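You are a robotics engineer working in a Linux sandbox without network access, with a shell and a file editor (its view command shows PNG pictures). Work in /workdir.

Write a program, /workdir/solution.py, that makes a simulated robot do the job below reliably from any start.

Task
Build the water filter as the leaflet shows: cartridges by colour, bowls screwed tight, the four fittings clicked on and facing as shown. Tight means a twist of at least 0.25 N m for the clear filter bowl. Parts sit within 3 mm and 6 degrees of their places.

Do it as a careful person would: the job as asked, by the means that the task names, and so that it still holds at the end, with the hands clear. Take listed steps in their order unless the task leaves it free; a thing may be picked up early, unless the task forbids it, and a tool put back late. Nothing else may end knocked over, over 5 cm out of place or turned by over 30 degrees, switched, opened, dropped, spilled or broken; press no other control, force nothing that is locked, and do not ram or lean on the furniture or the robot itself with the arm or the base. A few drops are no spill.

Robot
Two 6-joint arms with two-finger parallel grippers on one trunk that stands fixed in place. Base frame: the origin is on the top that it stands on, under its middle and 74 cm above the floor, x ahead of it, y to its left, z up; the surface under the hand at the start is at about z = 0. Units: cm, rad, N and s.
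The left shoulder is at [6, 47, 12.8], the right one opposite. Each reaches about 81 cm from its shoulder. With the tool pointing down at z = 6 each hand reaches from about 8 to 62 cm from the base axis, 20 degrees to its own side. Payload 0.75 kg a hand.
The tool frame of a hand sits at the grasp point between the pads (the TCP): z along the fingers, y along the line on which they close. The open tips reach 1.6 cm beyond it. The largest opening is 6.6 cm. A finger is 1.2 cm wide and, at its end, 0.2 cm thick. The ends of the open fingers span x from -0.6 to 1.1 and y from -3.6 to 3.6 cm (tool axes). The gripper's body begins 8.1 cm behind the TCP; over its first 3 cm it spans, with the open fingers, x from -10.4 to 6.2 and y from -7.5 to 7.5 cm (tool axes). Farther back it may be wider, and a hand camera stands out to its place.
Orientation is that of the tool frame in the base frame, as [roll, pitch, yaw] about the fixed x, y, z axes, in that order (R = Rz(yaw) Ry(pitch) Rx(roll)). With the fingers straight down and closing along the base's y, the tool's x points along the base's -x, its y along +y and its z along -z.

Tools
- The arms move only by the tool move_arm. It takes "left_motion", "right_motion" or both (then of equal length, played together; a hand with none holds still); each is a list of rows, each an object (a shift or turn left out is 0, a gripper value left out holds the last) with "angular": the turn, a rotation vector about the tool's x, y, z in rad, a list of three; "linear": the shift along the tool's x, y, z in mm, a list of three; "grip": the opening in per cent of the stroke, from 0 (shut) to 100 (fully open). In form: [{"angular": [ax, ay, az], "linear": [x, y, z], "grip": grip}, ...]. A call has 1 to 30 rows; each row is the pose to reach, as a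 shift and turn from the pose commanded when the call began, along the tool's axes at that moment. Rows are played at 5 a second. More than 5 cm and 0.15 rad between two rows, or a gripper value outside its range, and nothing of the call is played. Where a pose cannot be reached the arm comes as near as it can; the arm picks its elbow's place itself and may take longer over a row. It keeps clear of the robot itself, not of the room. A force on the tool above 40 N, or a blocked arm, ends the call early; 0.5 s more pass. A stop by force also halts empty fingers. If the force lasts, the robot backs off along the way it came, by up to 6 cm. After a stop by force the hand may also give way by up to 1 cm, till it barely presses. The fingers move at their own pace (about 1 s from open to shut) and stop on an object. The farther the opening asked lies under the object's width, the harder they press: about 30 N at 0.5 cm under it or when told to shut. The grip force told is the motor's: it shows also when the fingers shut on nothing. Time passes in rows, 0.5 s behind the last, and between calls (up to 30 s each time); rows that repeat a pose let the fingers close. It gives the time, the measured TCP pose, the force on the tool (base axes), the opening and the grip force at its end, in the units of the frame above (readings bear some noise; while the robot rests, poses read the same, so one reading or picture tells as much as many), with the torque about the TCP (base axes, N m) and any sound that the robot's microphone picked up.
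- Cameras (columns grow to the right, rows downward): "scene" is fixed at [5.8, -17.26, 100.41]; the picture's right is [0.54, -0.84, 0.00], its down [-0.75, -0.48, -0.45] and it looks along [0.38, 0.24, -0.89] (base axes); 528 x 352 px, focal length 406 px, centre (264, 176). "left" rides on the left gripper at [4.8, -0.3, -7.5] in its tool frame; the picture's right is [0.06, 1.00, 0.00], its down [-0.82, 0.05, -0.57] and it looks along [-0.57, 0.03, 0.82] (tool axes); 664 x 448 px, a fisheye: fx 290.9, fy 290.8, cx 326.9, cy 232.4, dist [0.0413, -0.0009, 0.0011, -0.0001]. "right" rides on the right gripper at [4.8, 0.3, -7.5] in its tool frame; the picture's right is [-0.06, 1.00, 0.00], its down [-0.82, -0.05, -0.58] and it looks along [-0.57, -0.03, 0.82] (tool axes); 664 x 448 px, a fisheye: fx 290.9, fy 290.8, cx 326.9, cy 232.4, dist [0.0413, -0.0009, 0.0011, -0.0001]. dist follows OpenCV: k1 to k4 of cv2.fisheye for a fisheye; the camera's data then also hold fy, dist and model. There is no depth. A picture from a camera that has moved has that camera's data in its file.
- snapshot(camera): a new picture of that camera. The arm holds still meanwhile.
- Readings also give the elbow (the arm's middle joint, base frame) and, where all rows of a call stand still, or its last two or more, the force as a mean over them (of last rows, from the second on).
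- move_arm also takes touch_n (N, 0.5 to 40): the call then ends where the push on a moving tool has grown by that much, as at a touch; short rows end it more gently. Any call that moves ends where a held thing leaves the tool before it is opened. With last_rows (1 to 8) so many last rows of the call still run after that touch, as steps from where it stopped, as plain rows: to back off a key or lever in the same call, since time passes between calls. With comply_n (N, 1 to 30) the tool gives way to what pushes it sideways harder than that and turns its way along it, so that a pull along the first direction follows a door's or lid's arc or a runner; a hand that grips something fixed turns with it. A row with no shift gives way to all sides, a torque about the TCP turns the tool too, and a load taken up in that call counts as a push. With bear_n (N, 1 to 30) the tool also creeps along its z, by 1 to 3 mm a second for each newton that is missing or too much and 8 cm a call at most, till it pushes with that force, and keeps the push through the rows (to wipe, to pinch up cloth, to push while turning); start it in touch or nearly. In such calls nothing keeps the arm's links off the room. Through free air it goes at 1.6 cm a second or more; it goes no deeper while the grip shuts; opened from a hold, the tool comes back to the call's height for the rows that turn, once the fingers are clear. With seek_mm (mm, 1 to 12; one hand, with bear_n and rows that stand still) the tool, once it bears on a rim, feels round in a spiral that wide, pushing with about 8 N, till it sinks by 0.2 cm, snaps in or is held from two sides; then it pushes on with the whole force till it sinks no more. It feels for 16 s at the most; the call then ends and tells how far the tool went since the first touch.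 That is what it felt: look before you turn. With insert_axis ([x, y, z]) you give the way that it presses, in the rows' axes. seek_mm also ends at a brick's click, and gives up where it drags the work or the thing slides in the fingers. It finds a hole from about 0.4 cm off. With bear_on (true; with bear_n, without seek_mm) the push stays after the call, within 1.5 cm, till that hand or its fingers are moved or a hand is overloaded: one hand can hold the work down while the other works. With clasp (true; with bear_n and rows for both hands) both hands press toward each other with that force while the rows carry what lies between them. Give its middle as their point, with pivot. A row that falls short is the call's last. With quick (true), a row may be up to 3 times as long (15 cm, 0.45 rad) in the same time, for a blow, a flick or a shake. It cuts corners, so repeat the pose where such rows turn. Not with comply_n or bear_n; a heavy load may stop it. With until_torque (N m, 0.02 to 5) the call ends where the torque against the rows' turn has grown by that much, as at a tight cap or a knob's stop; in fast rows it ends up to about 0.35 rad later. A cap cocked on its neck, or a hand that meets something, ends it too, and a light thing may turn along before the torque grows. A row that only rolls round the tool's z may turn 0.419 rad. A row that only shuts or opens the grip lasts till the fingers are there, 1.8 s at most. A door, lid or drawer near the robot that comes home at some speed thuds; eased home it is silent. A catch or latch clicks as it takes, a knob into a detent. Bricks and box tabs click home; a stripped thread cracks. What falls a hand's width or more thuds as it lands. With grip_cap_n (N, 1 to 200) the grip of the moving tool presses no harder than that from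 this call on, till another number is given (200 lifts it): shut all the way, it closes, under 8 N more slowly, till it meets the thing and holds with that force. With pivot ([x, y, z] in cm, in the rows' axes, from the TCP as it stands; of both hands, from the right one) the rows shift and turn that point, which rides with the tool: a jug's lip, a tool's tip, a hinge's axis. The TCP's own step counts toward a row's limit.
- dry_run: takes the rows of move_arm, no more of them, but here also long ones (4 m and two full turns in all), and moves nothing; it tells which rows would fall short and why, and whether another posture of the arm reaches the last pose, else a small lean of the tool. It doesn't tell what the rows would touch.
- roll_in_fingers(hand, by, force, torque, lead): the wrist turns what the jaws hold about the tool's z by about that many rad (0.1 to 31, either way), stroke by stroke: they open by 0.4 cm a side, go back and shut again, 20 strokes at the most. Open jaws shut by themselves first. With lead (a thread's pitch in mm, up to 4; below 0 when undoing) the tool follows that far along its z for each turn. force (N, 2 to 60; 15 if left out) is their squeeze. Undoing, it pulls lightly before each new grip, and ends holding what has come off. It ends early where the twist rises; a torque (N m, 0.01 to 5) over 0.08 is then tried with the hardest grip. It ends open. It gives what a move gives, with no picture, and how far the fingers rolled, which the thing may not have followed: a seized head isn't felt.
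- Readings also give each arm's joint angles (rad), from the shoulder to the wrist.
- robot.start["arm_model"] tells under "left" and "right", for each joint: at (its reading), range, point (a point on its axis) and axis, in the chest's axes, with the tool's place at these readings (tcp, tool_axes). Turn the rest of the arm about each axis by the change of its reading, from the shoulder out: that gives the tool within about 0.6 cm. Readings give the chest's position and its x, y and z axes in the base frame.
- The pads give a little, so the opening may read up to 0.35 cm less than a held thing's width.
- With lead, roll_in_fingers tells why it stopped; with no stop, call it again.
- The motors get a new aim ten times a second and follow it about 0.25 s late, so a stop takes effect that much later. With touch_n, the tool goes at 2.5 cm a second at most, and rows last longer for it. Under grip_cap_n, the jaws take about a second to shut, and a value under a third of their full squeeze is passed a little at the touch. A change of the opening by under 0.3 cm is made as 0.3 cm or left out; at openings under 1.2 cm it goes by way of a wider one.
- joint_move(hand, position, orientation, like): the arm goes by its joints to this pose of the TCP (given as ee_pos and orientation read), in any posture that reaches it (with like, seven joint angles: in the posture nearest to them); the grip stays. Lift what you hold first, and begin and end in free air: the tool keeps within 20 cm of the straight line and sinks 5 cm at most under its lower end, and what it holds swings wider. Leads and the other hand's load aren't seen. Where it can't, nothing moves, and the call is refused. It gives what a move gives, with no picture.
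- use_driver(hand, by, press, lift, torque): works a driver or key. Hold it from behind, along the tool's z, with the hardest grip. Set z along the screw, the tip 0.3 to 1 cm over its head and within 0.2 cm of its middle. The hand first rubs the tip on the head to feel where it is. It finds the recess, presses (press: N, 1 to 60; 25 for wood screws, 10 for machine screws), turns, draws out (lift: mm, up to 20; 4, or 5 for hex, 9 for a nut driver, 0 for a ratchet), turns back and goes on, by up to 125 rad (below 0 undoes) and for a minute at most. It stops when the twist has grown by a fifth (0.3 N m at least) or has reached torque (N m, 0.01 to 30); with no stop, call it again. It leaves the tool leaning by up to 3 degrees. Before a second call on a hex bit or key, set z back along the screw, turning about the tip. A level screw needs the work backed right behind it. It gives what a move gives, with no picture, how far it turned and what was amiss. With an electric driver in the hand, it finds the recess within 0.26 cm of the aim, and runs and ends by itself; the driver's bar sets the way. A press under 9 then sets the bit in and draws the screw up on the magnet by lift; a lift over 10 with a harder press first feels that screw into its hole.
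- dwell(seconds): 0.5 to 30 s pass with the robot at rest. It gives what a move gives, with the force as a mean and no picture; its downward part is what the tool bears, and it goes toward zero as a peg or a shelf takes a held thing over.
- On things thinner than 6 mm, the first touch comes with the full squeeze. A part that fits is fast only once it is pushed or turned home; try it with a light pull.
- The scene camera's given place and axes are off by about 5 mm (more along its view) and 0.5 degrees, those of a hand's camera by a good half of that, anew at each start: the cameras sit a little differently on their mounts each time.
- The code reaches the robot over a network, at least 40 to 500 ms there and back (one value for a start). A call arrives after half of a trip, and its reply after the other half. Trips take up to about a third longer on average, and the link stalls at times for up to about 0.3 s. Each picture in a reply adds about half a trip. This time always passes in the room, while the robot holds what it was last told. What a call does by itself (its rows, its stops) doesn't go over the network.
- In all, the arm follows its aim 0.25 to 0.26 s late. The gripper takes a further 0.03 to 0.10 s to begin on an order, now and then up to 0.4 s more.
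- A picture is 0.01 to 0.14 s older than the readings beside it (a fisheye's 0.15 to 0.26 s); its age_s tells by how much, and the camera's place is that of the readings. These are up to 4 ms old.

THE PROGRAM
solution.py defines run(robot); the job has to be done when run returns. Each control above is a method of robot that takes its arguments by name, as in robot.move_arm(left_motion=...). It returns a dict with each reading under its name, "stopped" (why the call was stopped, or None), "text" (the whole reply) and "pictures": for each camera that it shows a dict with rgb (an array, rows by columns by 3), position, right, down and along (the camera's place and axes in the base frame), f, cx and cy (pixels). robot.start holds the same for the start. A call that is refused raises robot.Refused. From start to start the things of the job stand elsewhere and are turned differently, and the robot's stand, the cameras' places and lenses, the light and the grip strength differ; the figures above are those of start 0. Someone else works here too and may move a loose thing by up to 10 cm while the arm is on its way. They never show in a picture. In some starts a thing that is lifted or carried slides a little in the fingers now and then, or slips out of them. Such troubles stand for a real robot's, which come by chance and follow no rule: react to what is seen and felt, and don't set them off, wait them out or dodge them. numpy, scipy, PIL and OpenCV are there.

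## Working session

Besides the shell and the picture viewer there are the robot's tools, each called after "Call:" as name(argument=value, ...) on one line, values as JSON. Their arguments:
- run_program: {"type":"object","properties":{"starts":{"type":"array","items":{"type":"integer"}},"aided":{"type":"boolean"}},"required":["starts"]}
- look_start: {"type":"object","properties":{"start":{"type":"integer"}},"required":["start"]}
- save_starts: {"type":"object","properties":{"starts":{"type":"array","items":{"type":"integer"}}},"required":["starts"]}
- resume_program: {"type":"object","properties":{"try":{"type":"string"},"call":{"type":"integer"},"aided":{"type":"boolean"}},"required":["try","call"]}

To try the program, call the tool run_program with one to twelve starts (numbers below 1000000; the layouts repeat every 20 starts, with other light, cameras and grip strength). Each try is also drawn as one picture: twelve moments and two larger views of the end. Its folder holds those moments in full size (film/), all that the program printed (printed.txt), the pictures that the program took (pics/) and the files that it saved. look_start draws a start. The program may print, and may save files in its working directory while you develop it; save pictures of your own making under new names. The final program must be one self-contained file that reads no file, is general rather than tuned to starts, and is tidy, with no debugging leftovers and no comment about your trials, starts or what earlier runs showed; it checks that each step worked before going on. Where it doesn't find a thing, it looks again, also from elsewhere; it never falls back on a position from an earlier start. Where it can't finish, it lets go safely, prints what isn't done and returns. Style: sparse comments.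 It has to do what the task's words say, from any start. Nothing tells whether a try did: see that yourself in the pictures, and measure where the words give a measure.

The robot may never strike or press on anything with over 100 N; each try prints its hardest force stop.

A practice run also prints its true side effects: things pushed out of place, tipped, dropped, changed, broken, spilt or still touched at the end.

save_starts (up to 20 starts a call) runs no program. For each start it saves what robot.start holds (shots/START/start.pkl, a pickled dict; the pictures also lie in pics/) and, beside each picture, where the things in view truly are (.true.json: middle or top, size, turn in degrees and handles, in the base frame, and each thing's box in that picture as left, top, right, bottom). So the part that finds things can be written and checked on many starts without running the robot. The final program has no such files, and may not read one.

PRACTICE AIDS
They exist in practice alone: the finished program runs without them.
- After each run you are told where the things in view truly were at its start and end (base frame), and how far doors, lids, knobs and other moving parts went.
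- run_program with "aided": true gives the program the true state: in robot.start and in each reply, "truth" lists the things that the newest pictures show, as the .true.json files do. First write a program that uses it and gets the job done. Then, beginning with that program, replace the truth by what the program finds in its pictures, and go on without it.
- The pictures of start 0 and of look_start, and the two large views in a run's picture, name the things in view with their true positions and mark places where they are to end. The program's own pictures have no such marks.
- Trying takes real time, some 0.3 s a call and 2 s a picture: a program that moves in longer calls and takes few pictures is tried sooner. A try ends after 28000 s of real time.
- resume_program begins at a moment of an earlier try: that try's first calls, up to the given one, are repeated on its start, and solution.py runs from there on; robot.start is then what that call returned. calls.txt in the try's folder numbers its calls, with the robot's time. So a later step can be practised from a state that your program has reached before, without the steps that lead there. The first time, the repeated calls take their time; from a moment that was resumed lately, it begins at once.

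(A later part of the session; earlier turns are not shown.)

```bash
cd /workdir; cat src/c_parts.py src/e_arm.py
```

```text
class Grip:
    """Where a part is taken: the pads close on `width` at `point`, and the tips go `dip` beyond it.

    The hand comes from one of the `sides`. With one of the `leans` it can take the part straight to its seat;
    the `spare` ones serve to move it about on the mat.
    """

    def __init__(self, point, width, dip, sides=range(-180, 180, 10), leans=range(0, 51, 5), spare=range(-130, 131, 10), wall=0.0):
        self.point, self.width, self.dip, self.leans = np.array(point, float), width, dip, leans
        self.wall = wall  # how far to the side of the point the pads close
        self.opening = min(STROKE, width + (1.3 if wall else 1.8))
        self.pieces, self.play = None, np.array([1, 0.4, 1, 0.12, 0.3, 0.12])  # how it shows and shifts in the fingers
        self.ways = np.array(list(product(sides, sorted({*leans, *spare}))))
        self.poses, self.seating = np.array([self.hand(*way) for way in self.ways]), np.isin(self.ways[:, 1], leans)

    def hand(self, side, lean):
        """The hand's pose in the part's frame."""
        R, slant = pointing(np.radians(side), np.radians(lean)), np.radians(min(abs(lean), 50))
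        depth = max(1.55 - (self.dip - 0.5 * np.sin(slant)) / np.cos(slant), 0.3)
        return frame(self.point - R @ [0.25 + 0.13 * depth, -self.wall, depth], R)

    def clears(self, points):
        """In which of the ways a part stays off the gripper's body and its camera."""
        P = carry_each(np.linalg.inv(self.poses), points)
        return np.all(P[..., 2] > np.where(P[..., 0] > 2, -5.5, -7.6), axis=1)


class Kind:
    """A sort of part. Its frame stands under its middle, with x away from the robot when it is fitted."""

    def __init__(self, name, pieces, posts, grips=(), ups=(Z,), rest=frame(), stand=(), mouth=1.3,
                 faces=False, reversible=False, squeeze=200, pushes=(6,), pushed_at=None, clarity=0.55):
        self.name, self.pieces, self.grips, self.faces, self.reversible = name, pieces, grips, faces, reversible
        self.posts = np.array(posts, float)  # upright cylinders round it: x, y, radius, top
        self.stand = np.array(stand, float).reshape(-1, 4)  # the same for what it rests on in the kit
        self.rest = rest  # how it stands in the kit
        self.ups = unit(np.array(ups, float))  # the directions that can point up when it has fallen
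        self.mouth = mouth  # how high over its seat it meets what takes it
        self.squeeze, self.pushes = squeeze, pushes  # the forces with which it is held and pushed on
        self.clarity = clarity  # the share of its outline that has to be seen
        self.points = np.vstack([piece.points for piece in pieces])
        self.middle = (self.points.min(0) + self.points.max(0)) / 2
        self.top = self.points[:, 2].max()
        self.clear = {grip: grip.clears(self.points) for grip in grips}
        self.pushed_at = pushed_at or (self.top, 0)  # the height and the opening at which fingertips push it home
        self.sidelong = pieces  # how it shows when it doesn't stand under the hand

    def looks(self, T):
        return self.pieces if T[2, 2] > 0.5 else self.sidelong

    def heights(self, T):
        z = carry(T, self.points)[:, 2]
        return z.min(), z.max()

    def laid(self, R, spot):
        """Its pose when it is turned by R and touches down with its middle over a spot."""
        return frame(spot - R @ self.middle * [1, 1, 0] - Z * self.heights(frame(R=R))[0], R)

    def righted(self, T, before):
        """Of a part that is alike at both ends: the pose with its top up, or else with its foot nearer to where it was."""
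        poses = [T] + [T @ twist(np.r_[0, 0, 0, np.pi, 0, 0], self.middle)] * self.reversible
        return min(poses, key=lambda T: norm((T - before)[:2, 3]) - 5 * T[2, 2])

    def falls(self):
        """The ways in which it can lie."""
        for up in self.ups:
            R = turn(unit(np.cross(up, Z) + 1e-6 * Y) * np.arccos(up[2]))
            count = 1 if abs(up[2]) == 1 and not self.faces else 18
            yield from (turn(Z * 2 * np.pi * k / count) @ R for k in range(count))


def cartridge(colour, name):
    return Kind(name + ' cartridge', [
        lathe([(1.84, 0), (1.84, 0.62)], 'white', weight=0.3),
        lathe([(1.8, 0.62), (1.8, 7.2)], colour),
        lathe([(1.84, 7.2), (1.84, 7.8)], 'white'),
        lathe([(0.6, 7.8), (0.6, 7.81)], 'dark'),
    ], [(0, 0, 1.85, 7.8)], [Grip((0, 0, 6.2), 3.62, 1.5), Grip((0, 0, 3), 3.62, 1.5, leans=(), spare=ACROSS)], (Z, X),
        mouth=1.9, reversible=True, pushes=(6, 12, 20, 28), pushed_at=(7.8, 2.0))


STROKE = 6.6
CIRCLE = np.array([[np.cos(a), np.sin(a), 0] for a in np.linspace(0, 2 * np.pi, 49)])
ARCH = CIRCLE[:25, [0, 2, 1]]
NECK = np.vstack([2.2 * Z, 2.3 * ARCH[:13] + [-2.3, 0, 8.4], 1.5 * ARCH[12:] + [-3.73, 0, 9.2], [-5.23, 0, 8]])
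PEG = [(0, 0, 0.45, 1.3)]
FRONT, FLANK, ANY_LEAN = (0, 180), (-90, 90), sorted(range(-50, 51, 5), key=abs)
ACROSS = (-110, -90, -70, 70, 90, 110)
TWIST = Grip((0, 0, 8.0), 5.4, 1.3, leans=range(0, 36, 5), spare=())
FOOT = Grip((0, 0, 0.8), 1.96, 0.9, range(-180, 180, 30), (), (-130, -110, -90, 90, 110, 130))

RING = Kind('seal ring', [
    Tube(2.62 * CIRCLE + 0.24 * Z, 0.24, 'red'),
], [(0, 0, 2.9, 0.5)], [Grip((0, 0, 0.24), 0.48, 0.7, spare=range(-50, 0, 10), wall=2.62)], rest=frame(0.74 * Z),
    mouth=1.45, reversible=True, squeeze=10, stand=[(x, y, 0.3, 0.74) for x in np.linspace(-2.8, 2.8, 12) for y in (-0.8, 0.8)])
CARTRIDGES = {'yellow': cartridge('yellow', 'yellow'), 'dark': cartridge('dark', 'black'), 'green': cartridge('green', 'green')}
PLUG = Kind('end plug', [
    lathe([(0.45, 0), (0.55, 0.2), (0.55, 1.04)], 'blue', weight=0.3),
    lathe([(1.49, 1.04), (1.49, 1.32), (1.41, 1.4)], 'blue'),
    lathe([(0.79, 1.4), (0.79, 2.3), (0.69, 2.4)], 'blue'),
], [(0, 0, 1.5, 2.4)], [Grip((0, 0, 2.0), 1.58, 0.5), Grip((0, 0, 1.2), 2.98, 0.8, leans=())],
    (Z, (0.74, 0, 0.67), (0.82, 0, -0.57), -Z), frame(0.1 * Z), [(0, 0, 1, 1.14)], 1.1, pushes=(6, 12, 20, 28))
BOWL = Kind('bowl', [
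    lathe([(2.9, 0), (2.9, 2.0)], 'band', sides=48),
    lathe([(2.75, 2.0), (2.7, 9.03), (2.4, 9.51), (1.7, 9.72)], 'glass', sides=48),
], [(0, 0, 2.9, 9.6)],
    [Grip((0, 0, 6.4), 5.4, 1.3, leans=range(0, 41, 5)), Grip((0, 0, 3.8), 5.4, 1.3, leans=(), spare=(-130, *ACROSS, 130)), TWIST],
    (Z, X, -Z), mouth=9.5)
ELBOW = Kind('inlet elbow', [
    lathe([(0.98, 0), (0.98, 2.92), (0.7, 3.2)], 'grey'),
    lathe([(0.8, 0), (0.8, 2.6)], 'grey', 2.4 * Z, Y),
    lathe([(0.64, 2.6), (0.64, 2.9)], 'blue', 2.4 * Z, Y),
], [(0, 0, 1, 3.2), (0, 2.0, 0.9, 3.2)], [Grip((0, 0.8, 2.4), 3.6, 1.2, FRONT, ANY_LEAN), FOOT],
    (Z, X, -X), stand=PEG, faces=True)
GAUGE = Kind('gauge', [
    lathe([(0.98, 0), (0.98, 2.1)], 'dark'),
    lathe([(1.56, 0.81), (1.69, 0.68), (1.69, -0.66), (1.56, -0.79)], 'dark', 3.7 * Z, X),
    lathe([(1.49, -0.79), (1.49, -0.84)], 'white', 3.7 * Z, X),
], [(0, 0.8, 1, 5.4), (0, -0.8, 1, 5.4)],
    [Grip((0, 0, 3.7), 3.38, 1.2, FRONT, ANY_LEAN), Grip((0, 0, 3.7), 1.65, 1.2, FLANK, ()), FOOT],
    (Z, X, -X, (0, 1, 0.2), (0, -1, 0.2)), stand=PEG, faces=True)
LEVER = Kind('lever', [
    lathe([(0.975, 0), (0.975, 2.14)], 'red'),
    block((-3.4, -0.49, 2.0), (0.9, 0.49, 3.0), 'red', 0.29),
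], [(0, 0, 1, 3), (-2.4, 0, 1, 3)],
    [Grip((0, 0, 1.5), 1.95, 1.0, FRONT, ANY_LEAN), Grip((-1.22, 0, 2.5), 4.33, 0.8, FLANK, ()), FOOT],
    (Z, (0.14, 1, 0), (0.14, -1, 0), -Z), stand=PEG, faces=True)
SPOUT = Kind('spout', [
    lathe([(0.98, 0), (0.98, 2.1)]),
    lathe([(0.91, 2.1), (0.91, 2.2)], 'mirror', weight=3),  # its shoulder mirrors the gripper or a lamp
    Tube(NECK, 0.41, 'chrome'),
], [(0, 0, 1, 11.2), (-2.6, 0, 1, 11.2), (-5.2, 0, 1, 11.2)],
    [Grip((-0.25, 0, 3.75), 0.94, 1.3, (180,), (-5, -10, -15), ()),
     Grip((0, 0, 4.5), 0.94, 0.8, FLANK, (-50, -45, 45, 50), [*range(-130, -30, 10), *range(40, 131, 10)]), FOOT],
    ((0.05, 1, -0.045), (0.05, -1, -0.045)), frame(0.1 * Z, turn((0.005, -0.097, -0.015))), PEG,
    mouth=1.5, faces=True, pushes=(3,), pushed_at=(2.2, 2.7), clarity=0.45)
SPOUT.sidelong = [lathe([(0.98, 0), (0.98, 2.1)], 'chrome'), Tube(NECK, 0.36, 'chrome')]
SPOUT.grips[0].pieces = [*SPOUT.pieces[:2], Tube(NECK, 0.47, None)]
SPOUT.grips[0].play = np.array([1, 0.15, 0.3, 0.01, 0.01, 0.01])

SLAB = 2.6
COUNTER_FRONT, COUNTER_TOP, COUNTER_THINGS = 11.5, 14.0, 15.0  # the worktop behind the table, in the base's frame
SOCKETS = [np.array([2.4, y, SLAB]) for y in (8.6, 0, -8.6)]
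PINS = {kind: np.array([-4.41, y, SLAB]) for kind, y in ((ELBOW, 11.6), (GAUGE, 4.3), (LEVER, -4.3), (SPOUT, -11.6))}
BASE = Kind('base', [
    block((-6.4, -13.8, 0.25), (6.4, 13.8, SLAB), 'white', 0.35, 0.5),
    *[block(s + [-5.007, -1.293, -0.01], s + [-3.313, 1.293, 0.01], c) for s, c in zip(SOCKETS, CARTRIDGES)],
    *[lathe([(0.487, 0), (0.487, 1.08), (0.365, 1.29)], 'yellow', p) for p in PINS.values()],
    *[lathe([(2.3, 0), (2.3, 1.4)], 'white', s, weight=0) for s in SOCKETS],
    *[lathe([(1.94, 1.415), (1.94, 1.425)], 'dark', s, weight=0.4) for s in SOCKETS],
], [(x, y, 3.4, SLAB) for x in (-3.5, 3.5) for y in np.linspace(-11, 11, 6)]
    + [(*s[:2], 2.3, SLAB + 1.9) for s in SOCKETS] + [(*p[:2], 0.5, SLAB + 1.3) for p in PINS.values()])

STEPS = [
    *[(RING, frame(SOCKETS[k]), f'socket {k + 1}') for k in (2, 1, 0)],
    *[(list(CARTRIDGES.values())[k], frame(SOCKETS[k]), f'socket {k + 1}') for k in (2, 1, 0)],
    *[(PLUG, frame(SOCKETS[k] + 6.82 * Z), f'cartridge {k + 1}') for k in (2, 1, 0)],
    *[(BOWL, frame(SOCKETS[k] + 0.4 * Z), f'socket {k + 1}') for k in (0, 1, 2)],
    *[(kind, frame(PINS[kind]), 'its pin') for kind in (GAUGE, ELBOW, LEVER, SPOUT)],
]

FINGER = [
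    (np.array([[0.945, 0.03, 1.552], [0.915, 0.18, 1.5], [-0.049, -0.007, 1.465], [1.692, 2.073, -2.5],
               [-1.47, 0.381, -2.5], [2.0, 0.15, -2.5], [-1.17, 1.2, -2.5]]), 'dark'),
    (np.array([[2.3, 0.1, -2.2], [2.0, 2.2, -2.2], [-1.5, 0.25, -2.2], [3.4, 0.1, -5.2], [-2.8, 0.55, -5.4],
               [3.4, 2.6, -5.2], [2.2, 2.6, -8], [-2.8, 0.55, -8], [-2.8, 2.6, -8], [2.2, 0.5, -8]]), None),
]
TIP = np.array([(x, y, z) for y in (0, 0.25) for x, z in ((0.95, 1.55), (0.6, 1.52), (0.3, 1.5), (-0.05, 1.47), (1.05, 1.15),
                                                          (-0.2, 1.07), (1.15, 0.75), (-0.35, 0.67), (1.35, 0), (-0.6, 0))])
SHANK = np.vstack([FINGER[0][0][3:], FINGER[1][0]])
HOUSING = np.array([(x, y, -8.1) for x in (-2.2, 2.2) for y in np.linspace(-7.5, 7.5, 9)]
                   + [(x, y, z) for x, z in ((6.2, -8.3), (5.2, -7.2)) for y in (-1, 1)]
                   + [(x, y, z) for x, z in ((-10.4, -12), (-8.8, -10.5), (-6, -11), (-3.5, -9.3), (2.6, -12), (2.6, -16))
                      for y in (-2.4, 0, 2.4)] + [(x, y, z) for x in (-3.5, 3.5) for y in (-3.5, 3.5) for z in (-20, -24)])


def fingers(opening):
    return [Solid((points + Y * opening / 2) * [1, side, 1], colour) for side in (1, -1) for points, colour in FINGER]
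MAT = 1.0

# Joint friction: how far each joint trails its aim, and the least step worth breaking it loose for.
TRAIL = np.array([2.2, 5.0, 6.5, 2.5, 5.5, 3.5]) * 1e-3
LEAST = np.array([0.6, 1.0, 1.0, 1.5, 1.5, 3.0]) * 1e-3
STIFFNESS = np.array([300, 240, 350, 80, 130, 80]) * 100  # N cm per rad


class Trouble(Exception):
    """A step didn't go as it should."""


class Refused(Trouble):
    """The robot would not make a move."""


def sounds(reply):
    return reply.get('text', '').partition('heard:')[2].partition('\n')[0]


def eased(rows):
    """Shares of a way that begin and end gently."""
    shares = np.linspace(0, 1, int(1.25 * rows) + 2)[1:]
    return shares - 0.08 * np.sin(2 * np.pi * shares)


def line(start, goal, step=2.0):
    way = gap(start, goal)
    return [twist(way * share, start[:3, 3]) @ start for share in eased(max(norm(way[:3]) / step, norm(way[3:]) / 0.09))]


class Arm:
    """One arm. Poses of its hand are those of the real fingers, not of the readings."""

    def __init__(self, robot, side, errors):
        self.robot, self.side, self.chain = robot, side, Chain(robot.start, side)
        self.sign, self.x, self.snapped = self.chain.sign, errors, False
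        self.take(robot.start)
        self.aim, self.aim_known = self.q, False
        self.bias = np.zeros((2, 6))
        self.told_mount = inv(self.chain.pose(self.q)) @ View(robot.start['pictures'][side]).read
        self.mount, self.mount_share = self.told_mount, 0
        self.width, self.held, self.grasp, self.hold = STROKE, None, None, None
        self.looked_from = np.zeros(3)

    def take(self, reply):
        def read(name):
            return np.array(reply[f'{self.side}_{name}'], float)

        tool = frame(read('ee_pos'), Rotation.from_euler('xyz', read('orientation')).as_matrix())
        self.q = self.chain.solve(tool, read('joint angles')[JOINTS])[0]
        self.opening, self.squeeze, self.torque = float(read('opening')), float(read('gripper_force')), read('torque')
        self.reply, self.stopped = reply, reply.get('stopped') or ''
        self.snapped |= 'snap' in sounds(reply)

    def camera(self, q, x=None):
        x = self.x if x is None else x
        return twist(x[6:12], self.chain.shoulder) @ self.chain.pose(q + x[:6]) @ self.told_mount @ twist(x[12:18] + x[18:])

    def hand(self, q=None):
        return self.camera(self.q if q is None else q) @ inv(self.mount)

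    def joints(self, hand, q):
        """The readings at which the hand has a pose, and by how much that is out of reach."""
        x = self.x
        tool = inv(twist(x[6:12], self.chain.shoulder)) @ hand @ self.mount @ inv(self.told_mount @ twist(x[12:18] + x[18:]))
        true, miss = self.chain.solve(tool, q + x[:6])
        return true - x[:6], miss

    def lag(self, q, way):
        """Where the joints come to rest, relative to their aims, after moving in the given ways."""
        load = self.chain.load(q)[0]
        middle, trail = self.bias.mean(0), TRAIL + (self.bias[0] - self.bias[1]) / 2
        middle[1:3] += 3.1e-3 * load + 3e-3, 6e-3
        trail[1] += 2.05e-3 * abs(load)
        return middle - way * trail

    def call(self, control, **how):
        """Runs a control that leaves the motors' aim unknown."""
        try:
            self.take(getattr(self.robot, control)(**how))
        except self.robot.Refused as refusal:
            raise Refused(f'a move was refused ({refusal})')
        self.aim, self.aim_known = self.q - self.lag(self.q, 0), False
        if self.held and ('left the tool' in self.stopped or self.opening < min(self.grasp.width - 0.45, 0.7 * self.grasp.width)):
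            thing = self.let_go()
            raise Trouble(f'the {thing.kind.name} left the fingers')
        return self.reply

    def let_go(self):
        thing, self.held = self.held, None
        thing.place(self.hand() @ self.hold)
        return thing

    def send(self, aims, **how):
        """Plays joint aims; tells whether all were played."""
        poses = [self.chain.pose(self.aim)]
        for aim in aims:
            last, step = poses[-1], gap(poses[-1], self.chain.pose(aim))
            parts = int(max(norm(step[:3]) / 4.8, norm(step[3:]) / 0.145)) + 1
            poses += [twist(step * (k + 1) / parts, last[:3, 3]) @ last for k in range(parts)]
        for first in range(0, len(poses) - 1, 30):
            steps = [inv(poses[first]) @ T for T in poses[first + 1:first + 31]]
            rows = [{'linear': (10 * T[:3, 3]).tolist(), 'angular': turn_of(T[:3, :3]).tolist(),
                     'grip': 100 * self.width / STROKE} for T in steps]
            known = self.aim_known
            reply = self.call('move_arm', **{self.side + '_motion': rows}, **how)
            if reply['stopped'] or 'out of reach' in reply['text'] or 'bear_n' in how:
                return False
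            self.aim, self.aim_known = aims[-1], known
        return True

    def jump(self, aim):
        """In free air: sets the motors' aim outright."""
        T = self.chain.pose(aim)
        try:
            self.call('joint_move', hand=self.side, position=T[:3, 3].tolist(), like=np.insert(aim, 2, 0).tolist(),
                      orientation=Rotation.from_matrix(T[:3, :3]).as_euler('xyz').tolist())
        except Refused:
            self.send([aim] * 2)
        else:
            self.aim, self.aim_known = aim, True
        if self.stopped:
            self.aim, self.aim_known = self.q - self.lag(self.q, 0), False
            raise Trouble(f'the {self.side} hand met something')

    def learn(self, goal, way, gain):
        off = gain * np.clip(self.q - goal, -0.012, 0.012) * (np.abs(way) == 1)
        self.bias += off * np.array([1 - 0.5 * way, 1 + 0.5 * way])

    def course(self, hands):
        """The aims that lead the hand through poses against the joints' friction; where and how the joints arrive."""
        q, way, aims = self.q, np.zeros(6), []
        for hand in hands:
            goal, miss = self.joints(hand, q)
            if miss > 0.5:
                raise Trouble(f'the {self.side} arm cannot reach {hand[:3, 3].round()}')
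            way, q = np.clip(way + (goal - q) / (2 * LEAST), -1, 1), goal
            aims.append(q - self.lag(q, way))
        return aims, q, way

    def follow(self, hands, free=True, **how):
        aims, q, way = self.course(hands)
        done = self.send(aims + aims[-1:] * 2 + [q - self.lag(q, 0)], **how)
        if done and free:
            self.learn(q, way, 0.1)
        return done

    def give(self, q, force, torque=0.0):
        """How far the joints yield when the hand pushes straight down and twists about the upright."""
        return self.chain.jacobian(q)[1].T @ np.r_[-force * Z, 100 * torque * Z] / STIFFNESS

    def press(self, goal, force):
        """Pushes straight down toward a pose, up to a force, and eases off again."""
        start = self.hand()
        shares = np.linspace(0, 1, 9)[1:]
        aims, q, _ = self.course([twist(gap(start, goal) * s, start[:3, 3]) @ start for s in shares])
        give, rest = self.give(q, force), q - self.lag(q, 0)
        rising = [aim + s * give for aim, s in zip(aims, shares)]
        return self.send(rising + rising[-1:] * 3 + [rest + give / 2, rest])

    def move(self, goal, step=2.0, **how):
        return self.follow(line(self.hand(), goal, step), **how)

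    def swing(self, goal):
        """Poses on the way to a goal along which the joints turn evenly."""
        way = self.joints(goal, self.chain.posture(goal))[0] - self.q
        rows = max(norm(gap(self.hand(), goal)[:3]) / 2, np.abs(way).max() / 0.09)
        return [self.hand(self.q + share * way) for share in eased(rows)]

    def settle(self, goal, within, point=(0, 0, 0), tries=4):
        """In free air: nudges the hand till a point that rides with it is where the goal puts it."""
        for nudges in range(tries + 1):
            hand = self.hand()
            off = carry(goal, point) - carry(hand, point)
            close = norm(off[:2]) < within * (1 + nudges / 4) and abs(off[2]) < 0.1 + within + 0.04 * nudges
            there = close and norm(gap(hand, goal)[3:]) < 0.02
            if there or nudges == tries:
                break
            q = self.joints(goal, self.q)[0]
            way = np.sign(q - self.q) * (np.abs(q - self.q) > LEAST)
            self.jump(q - self.lag(q, way))
            self.learn(q, way, 0.2)
        if nudges:
            self.jump(self.q - self.lag(self.q, 0))
        return there

    def regain(self):
        if not self.aim_known:
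            self.jump(self.aim)

    def relax(self):
        self.send([self.q - self.lag(self.q, 0)] * 2)

    def grip(self, width, force=200):
        self.width = float(np.clip(width, 0, STROKE))
        self.send([self.aim] * 3, grip_cap_n=force)

    def pinch(self):
        """Shuts the fingers lightly; where they overshoot, they open and try again."""
        wide = self.width
        self.grip(0, 1)
        for _ in range(4):
            if self.squeeze > 9:
                self.grip(wide)
                self.grip(0, 1)

    def look(self):
        reply = self.robot.snapshot(camera=self.side)
        view = View(reply['pictures'][self.side])
        self.snapped |= 'snap' in sounds(reply)
        self.q = view.q = self.chain.solve(view.read @ inv(self.told_mount), self.q)[0]
        view.arm, view.fingers = self, fingers(self.opening)
        return view

    def find_fingers(self, view):
        """Measures where the camera sits on the hand."""
        spread = np.array([0.3, 0.3, 0.35, 0.005, 0.005, 0.005])
        fit = Fit(view, view.fingers, lambda x: twist(x * spread) @ inv(self.told_mount), 6, lambda T: [])
        if fit.share > max(self.mount_share, 0.8):
            self.mount, self.mount_share = inv(fit.place(fit.x)), fit.share
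```

```bash
cd /workdir; cat src/f_bench.py src/g_job.py
```

```text
KIT = {RING: 3, PLUG: 3, CARTRIDGES['yellow']: 1, CARTRIDGES['green']: 1, LEVER: 1, BOWL: 3,
       CARTRIDGES['dark']: 1, GAUGE: 1, ELBOW: 1, SPOUT: 1}

# What pictures teach of each arm: its joints' offsets, the place of its root, the place of its camera,
# and an error that holds only near one pose. Then the base's x, y and yaw.
ARM_SPREAD = np.r_[0.02, 0.012, 0.01, 0.05, 0.035, 0.05, np.repeat([0.5, 0.008, 0.3, 0.006, 0.04, 0.0025], 3)]
SPREAD = np.r_[ARM_SPREAD, ARM_SPREAD, 2.0, 2.0, 0.06]
CREEP, SHOVE = np.array([0.015, 0.015, 0.0004]), np.array([1.2, 1.2, 0.1])  # how the base may have moved
STANDING = np.array([0.5, 0.5, 0.2, 0.008, 0.008, 0.1])
LIKELY = np.array([0.5, 0.5, 0.3, 0.03, 0.03, 0.1])
FALLEN = np.array([0.5, 0.5, 0.5, 0.15, 0.15, 0.2])
UNSTEADY = np.array([0.12, 0.12, 0.08, 0.004, 0.004, 0.004])


class Thing:
    """A part: loose at `pose` in the robot's frame, or fitted at `seat` in the base's."""

    def __init__(self, kind, pose, spread):
        self.kind, self.seat, self.lost, self.fast = kind, None, False, False
        self.tries = []  # the poses from which a hand has gone for it in vain
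        self.place(pose, spread)
        self.home = pose  # where it was last taken from

    def place(self, pose, spread=0.4 * STANDING):
        self.pose, self.doubt = pose, np.diag(spread ** 2)

    def middle(self):
        return carry(self.pose, self.kind.middle)


def merit(fit):
    return fit.share ** 2 * np.sqrt(fit.count)


def posts_of(posts, T):
    """Upright cylinders round a part that stands or lies at T: x, y, top, radius."""
    slant = np.sqrt(max(0, 1 - T[2, 2] ** 2))
    return np.vstack([np.c_[carry(T, np.c_[posts[:, :2], share * posts[:, 3]]) + slant * posts[:, 2:3] * Z, posts[:, 2]]
                      for share in ((1,) if T[2, 2] > 0.98 else (0.15, 0.5, 0.85))])


def aside(points, posts):
    return np.sqrt((points[..., :1] - posts[:, 0]) ** 2 + (points[..., 1:2] - posts[:, 1]) ** 2) - posts[:, 3]


class Bench:
    """Keeps track of what stands where."""

    def __init__(self, robot):
        self.robot, self.things, self.stands = robot, [], np.zeros((0, 4))
        self.x, self.doubt, self.landmarks = np.zeros(len(SPREAD)), np.diag(SPREAD ** 2), list(BASE.pieces)
        self.left, self.right = self.arms = [Arm(robot, side, self.x[self.share(side)]) for side in ('left', 'right')]

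    def share(self, side):
        first = len(ARM_SPREAD) * (side == 'right')
        return slice(first, first + len(ARM_SPREAD))

    def base(self, x=None):
        x = self.x if x is None else x
        return upright((x[-3], x[-2], MAT), x[-1])

    def fix(self, thing, seat):
        """Counts a part as fitted; the opaque ones help to keep the base in sight."""
        thing.seat = seat
        if thing.kind in (*CARTRIDGES.values(), PLUG):
            self.landmarks += [Solid(carry(seat, p.points), p.colour, p.weight) for p in thing.kind.pieces]

    def standing(self, skip=None):
        """The base and the parts that aren't in a hand, with their poses."""
        base, away = self.base(), (skip, self.left.held, self.right.held)
        return [(BASE, base)] + [(t.kind, t.pose if t.seat is None else base @ t.seat)
                                 for t in self.things if t not in away and not t.lost]

    def posts(self, skip=None):
        robot = [(0, 0, 100, 5)] + [(*arm.chain.shoulder[:2], 20, 11.2) for arm in self.arms]
        return np.vstack(robot + [posts_of(kind.posts, T) for kind, T in self.standing(skip)])

    def room(self, points, posts):
        """How far each point is from the things that stand about."""
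        beside, above = aside(points, posts), points[..., 2:] - posts[:, 2]
        return np.where((beside > 0) & (above > 0), np.hypot(beside, above), np.maximum(beside, above)).min(-1)

    def floor(self, points, posts, ground):
        """The height of what lies under each point."""
        return np.where(aside(points, posts) < 0.1, posts[:, 2], ground).max(-1, initial=ground)

    def scene(self, view, standing, camera=None):
        """The fingers, what they hold and things that stand about, in the frame of a hand's camera."""
        arm = view.arm
        back = inv(arm.camera(view.q) if camera is None else camera)
        held = [(arm.held.kind.pieces, inv(arm.mount) @ arm.hold)] if arm.held else []
        return [(view.fingers, inv(arm.mount))] + [(kind.pieces, back @ T) for kind, T in standing] + held

    def track(self, view):
        """Improves what is known of the arm and of the base's place; tells whether the base was seen."""
        arm, mine = view.arm, self.share(view.arm.side)
        here, keep = arm.camera(view.q)[:3, 3], np.ones(len(self.x))
        keep[mine][18:], arm.looked_from = np.exp(-0.1 - norm(here - arm.looked_from) / 8), here
        self.x *= keep
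        self.doubt = keep[:, None] * self.doubt * keep + np.diag((1 - keep ** 2) * SPREAD ** 2)
        others = self.standing()[1:]

        def sight(x):
            return inv(arm.camera(view.q, x[mine])) @ self.base(x)

        guess = sight(self.x)
        J = np.array([gap(guess, sight(self.x + 1e-4 * d)) for d in np.eye(len(self.x))]).T / 1e-4
        best = None
        for moved in (CREEP, SHOVE):
            doubt = self.doubt + np.diag(np.r_[np.zeros(len(self.x) - 3), moved ** 2])
            root = np.linalg.cholesky(J @ doubt @ J.T)
            fit = Fit(view, self.landmarks, lambda z: twist(root @ z, guess[:3, 3]) @ guess, 6,
                      lambda T: self.scene(view, others, self.base() @ inv(T)))
            if best is None or fit.share > max(best[0].share + 0.15, 0.7) and fit.count > 60:
                best = fit, doubt, doubt @ J.T @ np.linalg.inv(root).T
            if fit.share > 0.75 or fit.edges.weight.sum() < 50:
                break
        fit, self.doubt, gain = best
        seen = fit.share > 0.6 and fit.count > 15
        if seen:
            self.x += gain @ fit.x
            self.doubt = self.doubt - gain @ (np.eye(6) - fit.cov) @ gain.T
        return seen

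    def measure(self, view, thing, pose, doubt):
        """Fits a part near a pose. The fit holds the pose that it found, and the doubt that is left."""
        back, others = inv(view.arm.camera(view.q)), self.scene(view, self.standing(thing))
        root, middle = np.linalg.cholesky(doubt), carry(pose, thing.kind.middle)
        fit = Fit(view, thing.kind.looks(pose), lambda x: back @ twist(root @ x, middle) @ pose, 6, lambda T: others)
        fit.pose, fit.doubt = twist(root @ fit.x, middle) @ pose, root @ fit.cov @ root.T
        return fit

    def see(self, view, thing, slack, poses=None):
        """Looks for a part where it was, or at the best of some poses; tells whether it is there."""
        doubt = thing.doubt + np.diag(np.r_[slack, slack, 0.08, 0.004, 0.004, 0.01] ** 2)
        fit = max((self.measure(view, thing, pose, doubt) for pose in poses or [thing.pose]), key=lambda f: f.share * f.count)
        seen = fit.share > thing.kind.clarity and fit.count > 20
        if seen:
            thing.pose, thing.doubt = fit.pose, fit.doubt
        return seen

    def see_held(self, view):
        """Measures how the part sits in the fingers; tells whether it was seen."""
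        arm = view.arm
        pieces, others = arm.grasp.pieces or arm.held.kind.sidelong, self.scene(view, self.standing())[:-1]
        fits = []
        for spread in (0.25, 0.8):
            play = spread * arm.grasp.play
            fit = Fit(view, pieces, lambda x: inv(arm.mount) @ twist(x * play) @ arm.hold, 6, lambda T: others)
            fits.append((fit.share - 0.1 * len(fits), fit.count, twist(fit.x * play) @ arm.hold))
            if fit.share > 0.7 and fit.count > 15:
                break
        share, count, hold = max(fits, key=SCORE)
        seen = share > 0.5 and count > 15
        if seen:
            arm.hold = hold
        return seen

    def search(self, view, thing, cells, spread, most=8):
        """The best fits of a part in the cells of a level grid, leaving out those on other parts."""
        kind, camera = thing.kind, view.arm.camera(view.q)
        taken = np.array([carry(T, k.middle) for k, T in self.standing(thing)])

        def vacant(pose):
            middle = carry(pose, kind.middle)
            return lengths(taken - middle).min() > 1.8 and middle[2] > self.dropped(middle)[2] - 1.0

        found = scan(view, camera, kind.looks(cells[0]), cells, 5.0, self.scene(view, [])[:1])
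        poses = [pose for score, pose in found[:5 * most] if score > 0.25 and vacant(pose)]
        fits = [self.measure(view, thing, pose, np.diag(spread ** 2)) for pose in poses[:most]]
        return sorted((f for f in fits if f.share > kind.clarity - 0.05 and f.count > 20 and vacant(f.pose)), key=merit, reverse=True)

    def dropped(self, points):
        """The spots on the mat or on the base's slab under some points."""
        local = np.abs(carry(inv(self.base()), points))
        return points * [1, 1, 0] + Z * (MAT + SLAB * ((local[..., :1] < 6.4) & (local[..., 1:2] < 13.8)))

    def grid(self, middle, radius):
        spots = np.array([[x, y, 0] for x in range(-35, 36, 5) for y in range(-35, 36, 5)])
        return spots[lengths(spots) < radius] + [*middle[:2], MAT]

    def sightings(self, view, thing, poses, spot):
        """Fits of a lost part at some poses, and standing or lying round a spot, each with its odds."""
        kind, spots = thing.kind, self.dropped(self.grid(spot, 13))

        def near(spread):
            fits = [self.measure(view, thing, T, np.diag(spread ** 2)) for T in poses]
            return sorted((f for f in fits if f.share > kind.clarity and f.count > 20), key=merit)[-1:]

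        standing = [upright(p, self.x[-1]) @ kind.rest for p in spots]
        lying = [kind.laid(R, p) for p in spots for R in kind.falls()]
        likely = near(LIKELY) + self.search(view, thing, standing, STANDING)[:1]
        fallen = near(FALLEN) + self.search(view, thing, lying, FALLEN * (0.55 if kind is SPOUT else 1), 16)[:2]
        return [(fit, 1.08) for fit in likely] + [(fit, 1.04) for fit in fallen]

    def identify(self, views, thing, sightings):
        """Settles with two pictures which sighting is right, or if the part leans on something; gives its last fit."""
        kind = thing.kind

        def confirmed(fit, odds):
            fits = [fit]
            for view in 2 * (views[::-1] if fit.edges.view is views[0] else views):
                fits.append(self.measure(view, thing, fits[-1].pose, 1.7 * fits[-1].doubt + np.diag(UNSTEADY ** 2)))
            return odds * sum(map(merit, fits[-2:])), min(f.share for f in fits[-2:]), fits[-1]

        options = [confirmed(*sighting) for sighting in sightings]
        if kind is not SPOUT:
            spot = self.dropped(carry(max(options, key=SCORE)[2].pose, kind.middle))
            cells = [kind.laid(R, spot) for R in Rotation.random(1000 if kind.faces else 150, random_state=0).as_matrix()]
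            options += [confirmed(fit, 1) for view in views for fit in self.search(view, thing, cells, 1.3 * FALLEN, 20)[:3]]
        worth, share, fit = max(options, key=SCORE)
        return fit if worth > 6 and share > kind.clarity + 0.1 else None

    def missing(self, kind):
        return KIT[kind] - sum(t.kind is kind for t in self.things)

    def collect(self, views):
        """Looks all over some pictures for the parts of the kit that haven't been found; the clearest sightings count."""
        for kind in filter(self.missing, KIT):
            fits = []
            for view in views:
                spots = self.grid(view.arm.camera(view.q)[:3, 3], 33)
                cells = [upright(p, self.x[-1]) @ kind.rest for p in spots[self.room(spots, self.posts()) > -1.5]]
                fits += [f for f in self.search(view, Thing(kind, frame(), STANDING), cells, STANDING)
                         if f.share > kind.clarity + 0.11 and f.count > 25]
            for fit in sorted(fits, key=merit, reverse=True):
                if self.missing(kind) and self.room(fit.pose[None, :3, 3], self.posts())[0] > 1.2:
                    self.things.append(Thing(kind, fit.pose, 0.5 * STANDING))
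                    stand = posts_of(kind.stand, upright((*fit.pose[:2, 3], MAT), self.x[-1]))
                    self.stands = np.vstack([self.stands, stand])
HIGH = 17.5


def pose(p, heading=0.0, lean=0.0):
    return frame(p, pointing(np.radians(heading), np.radians(lean)))


def perches(T, height, tilt):
    """A pose, and poses in which a part has caught on what it should slide over."""
    return [T] + [T @ frame(height * Z, turn(tilt * axis)) for axis in CIRCLE[:-1:6]]


def both(points, opening):
    """Points of one finger, on both."""
    return np.vstack([(points + Y * opening / 2) * [1, side, 1] for side in (1, -1)])


class Scout(Bench):
    """Moves the hands about and finds the things."""

    def park(self, arm):
        goal = pose((24, 36 * arm.sign, 25), -20 * arm.sign)
        if norm(gap(arm.hand(), goal)[:3]) > 4:
            self.travel(arm, goal)

    def make_way(self, arm):
        self.park(self.right if arm is self.left else self.left)

    def lowest(self, arm, hand):
        """The lowest point of the hand and its load."""
        low = min(hand[2, 3] - 1.7, carry(hand, HOUSING)[:, 2].min())
        return min(low, arm.held.kind.heights(hand @ arm.hold)[0] - 0.3) if arm.held else low

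    def within_reach(self, arm, hand):
        """The pose, drawn toward the shoulder or away from it as far as it has to be."""
        wrist = arm.chain.wrist(hand)
        out = norm(wrist[:2])
        return frame(unit(wrist * [1, 1, 0]) * (np.clip(out, 14, np.sqrt(59.5 ** 2 - wrist[2] ** 2)) - out)) @ hand

    def strain(self, arm, hands, opening, rise, posts):
        """How awkward it is to have the hand at some poses and to lift it from there."""
        wrist = arm.chain.wrist(hands)
        far, near = np.maximum(lengths(wrist), lengths(wrist + Z * rise)), lengths(wrist[..., :2])
        lifted = raised(hands, np.maximum(rise, HIGH - hands[..., 2, 3]))
        easy = (far < 59) & (near > 14) & arm.chain.supple(hands) & arm.chain.supple(lifted)
        points = carry_each(hands[easy], np.vstack([both(SHANK, opening), both(SHANK, max(0, opening - 1.8)), HOUSING]))
        room = np.zeros(np.shape(easy))
        x, _, z = np.moveaxis(carry(inv(self.base()), points), -1, 0)
        counter = np.minimum(np.maximum(COUNTER_FRONT - x, z - COUNTER_TOP), COUNTER_THINGS - x)
        room[easy] = np.min([self.room(points, posts), z, counter], axis=(0, -1))
        far_out, close_in, tight = np.maximum(0, [far - 53, 24 - near, 1.8 - room])
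        return np.where(room > 0.2, far_out ** 2 / 5 + close_in / 3 + 2 * tight ** 2 + 10 * np.abs(hands[..., 2, 1]), np.inf)

    def over(self, arm, hand, level):
        """The pose, raised till the hand and its load are above a level and the gripper's body clears the counter."""
        hand = raised(hand, max(0, level - self.lowest(arm, hand)))
        x, _, z = carry(inv(self.base()) @ hand, HOUSING).T
        return self.within_reach(arm, raised(hand, np.max(COUNTER_TOP + 1.2 - z[x > COUNTER_FRONT - 0.2], initial=0)))

    def climb(self, arm, level):
        if self.lowest(arm, arm.hand()) < level - 0.5:
            arm.move(self.over(arm, arm.hand(), level))

    def travel(self, arm, goal):
        """Goes to a pose over the top of all that stands in between."""
        way = gap(arm.hand(), goal)
        passed = carry_each(np.array([arm.hand(), *arm.swing(goal)]), np.array([0 * Z, -10 * Z]))[..., :2]
        tops = [kind.heights(T)[1] for kind, T in self.standing() if lengths(passed - T[:2, 3]).min() < (18 if kind is BASE else 11)]
        unknown = not self.things or any(thing.lost and thing is not arm.held for thing in self.things)
        level = HIGH - 1.7 if unknown else max(tops, default=MAT) + 2.0
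        if norm(way[:2]) < 1.5 and norm(way[3:]) < 0.2:
            level = MAT
        self.climb(arm, level)
        arm.regain()
        above = self.over(arm, goal, level)
        descent = line(above, goal) if above[2, 3] > goal[2, 3] else []
        if not arm.follow([self.over(arm, hand, level - 0.5) for hand in arm.swing(above)] + descent):
            raise Trouble(f'the {arm.side} arm was stopped on its way')

    def look(self, arm, hand=None):
        """Takes a picture, from a pose if one is given, and keeps track of the base with it."""
        if hand is not None:
            self.travel(arm, self.within_reach(arm, hand))
        view = arm.look()
        view.tracked = self.track(view)
        return view

    def visit(self, arm, x, y, z, heading, lean):
        """Looks from a pose that is given for the left hand, relative to the base."""
        view = self.look(arm, self.base() @ pose((x, y * arm.sign, z), heading * arm.sign, lean))
        arm.find_fingers(view)
        return view

    def find_base(self):
        view = View(self.robot.snapshot(camera='scene')['pictures']['scene'])
        cells = [upright((x, y, MAT), yaw) for x in range(15, 66, 10) for y in range(-30, 31, 10) for yaw in np.linspace(-0.6, 0.6, 13)]
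        for _, guess in scan(view, view.read, BASE.pieces, cells, 10, [])[:4]:
            self.x[-3:] = *guess[:2, 3], turn_of(guess[:3, :3])[2]
            if self.visit(self.left, -1, 8, 18, 0, 0).tracked:
                return
        raise Trouble('the base was not found')

    def calibrate(self, arm):
        places = ((-1, 8, 18, 0, 0), (2, 6, 17, -50, 5), (2, -2, 17, -55, 35), (-2, 8, 17, -95, 15), (-9, 4, 17, 20, 20))
        for _ in range(2):
            if sum(self.visit(arm, *place).tracked for place in places) > 3 and arm.mount_share:
                return
        raise Trouble(f'the {arm.side} camera could not be calibrated')

    def prepare(self):
        for arm in self.arms:
            self.park(arm)
        self.find_base()
        for places in (((-11, 4, 18, 0, 0), (-11, 24, 18, 0, 0), (1, 26, 18, 0, 0)),
                       ((-8, 10, 16, -40, 0), (-4, 20, 16, -40, 0), (-7, 32, 16, 30, 0), (-14, 22, 16, 20, 10))):
            views = []
            for arm in self.arms:
                if not self.things:
                    self.calibrate(arm)
                views += [self.visit(arm, *place) for place in places]
                self.park(arm)
            self.collect(views)
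            if not any(map(self.missing, KIT)):
                return

    def inspect(self, spot, earlier=None):
        """Takes a picture of a spot from an easy pose; after an earlier picture, from another side."""
        ways = np.array(list(product(range(-120, 121, 20), (0, 4, 8), (0, 20))))
        hands = np.array([upright((*spot[:2], HIGH), np.radians(side)) @ pose((-back, 0, 0), 0, lean) for side, back, lean in ways])
        costs = np.abs(ways - [0, 4, 0]) @ [1 / 30, 1 / 2, 1 / 10]
        if earlier:
            costs += np.maximum(0, 60 - np.abs(ways[:, 0] - heading_of(earlier.arm.hand(earlier.q))))
        costs = np.array([costs + self.strain(arm, hands, STROKE, 0, self.posts()) + norm(arm.hand()[:2, 3] - spot[:2]) / 10
                          for arm in self.arms])
        if costs.min() == np.inf:
            raise Trouble(f'no hand can look at {spot.round()}')
        side, k = np.unravel_index(costs.argmin(), costs.shape)
        arm = self.arms[side]
        self.make_way(arm)
        arm.width = STROKE
        return self.look(arm, hands[k])

    def refind(self, thing, poses):
        """Looks for a part where it was last seen, and then farther and farther off; tells whether it was found."""
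        last, view, poses = thing.middle(), None, [thing.pose, *perches(thing.home, 0.4, 0.18), *poses]
        spots = sorted((np.array([x, y, MAT]) for x in (18, 29, 40) for y in range(-36, 37, 12)), key=lambda p: norm(p - last))
        for k, spot in enumerate([last, last, *spots[1:]]):
            with suppress(Trouble):
                view = self.inspect(spot, view if k == 1 else None)
                sightings = self.sightings(view, thing, poses, spot)
                if sightings:
                    spot = carry(max(sightings, key=lambda s: s[1] * merit(s[0]))[0].pose, thing.kind.middle)
                    other = self.inspect(spot, view)
                    fit = self.identify([view, other], thing, sightings + self.sightings(other, thing, poses, spot))
                    if fit:
                        thing.pose, thing.doubt, thing.lost = thing.kind.righted(fit.pose, thing.pose), fit.doubt, False
                        return True
        return False
```

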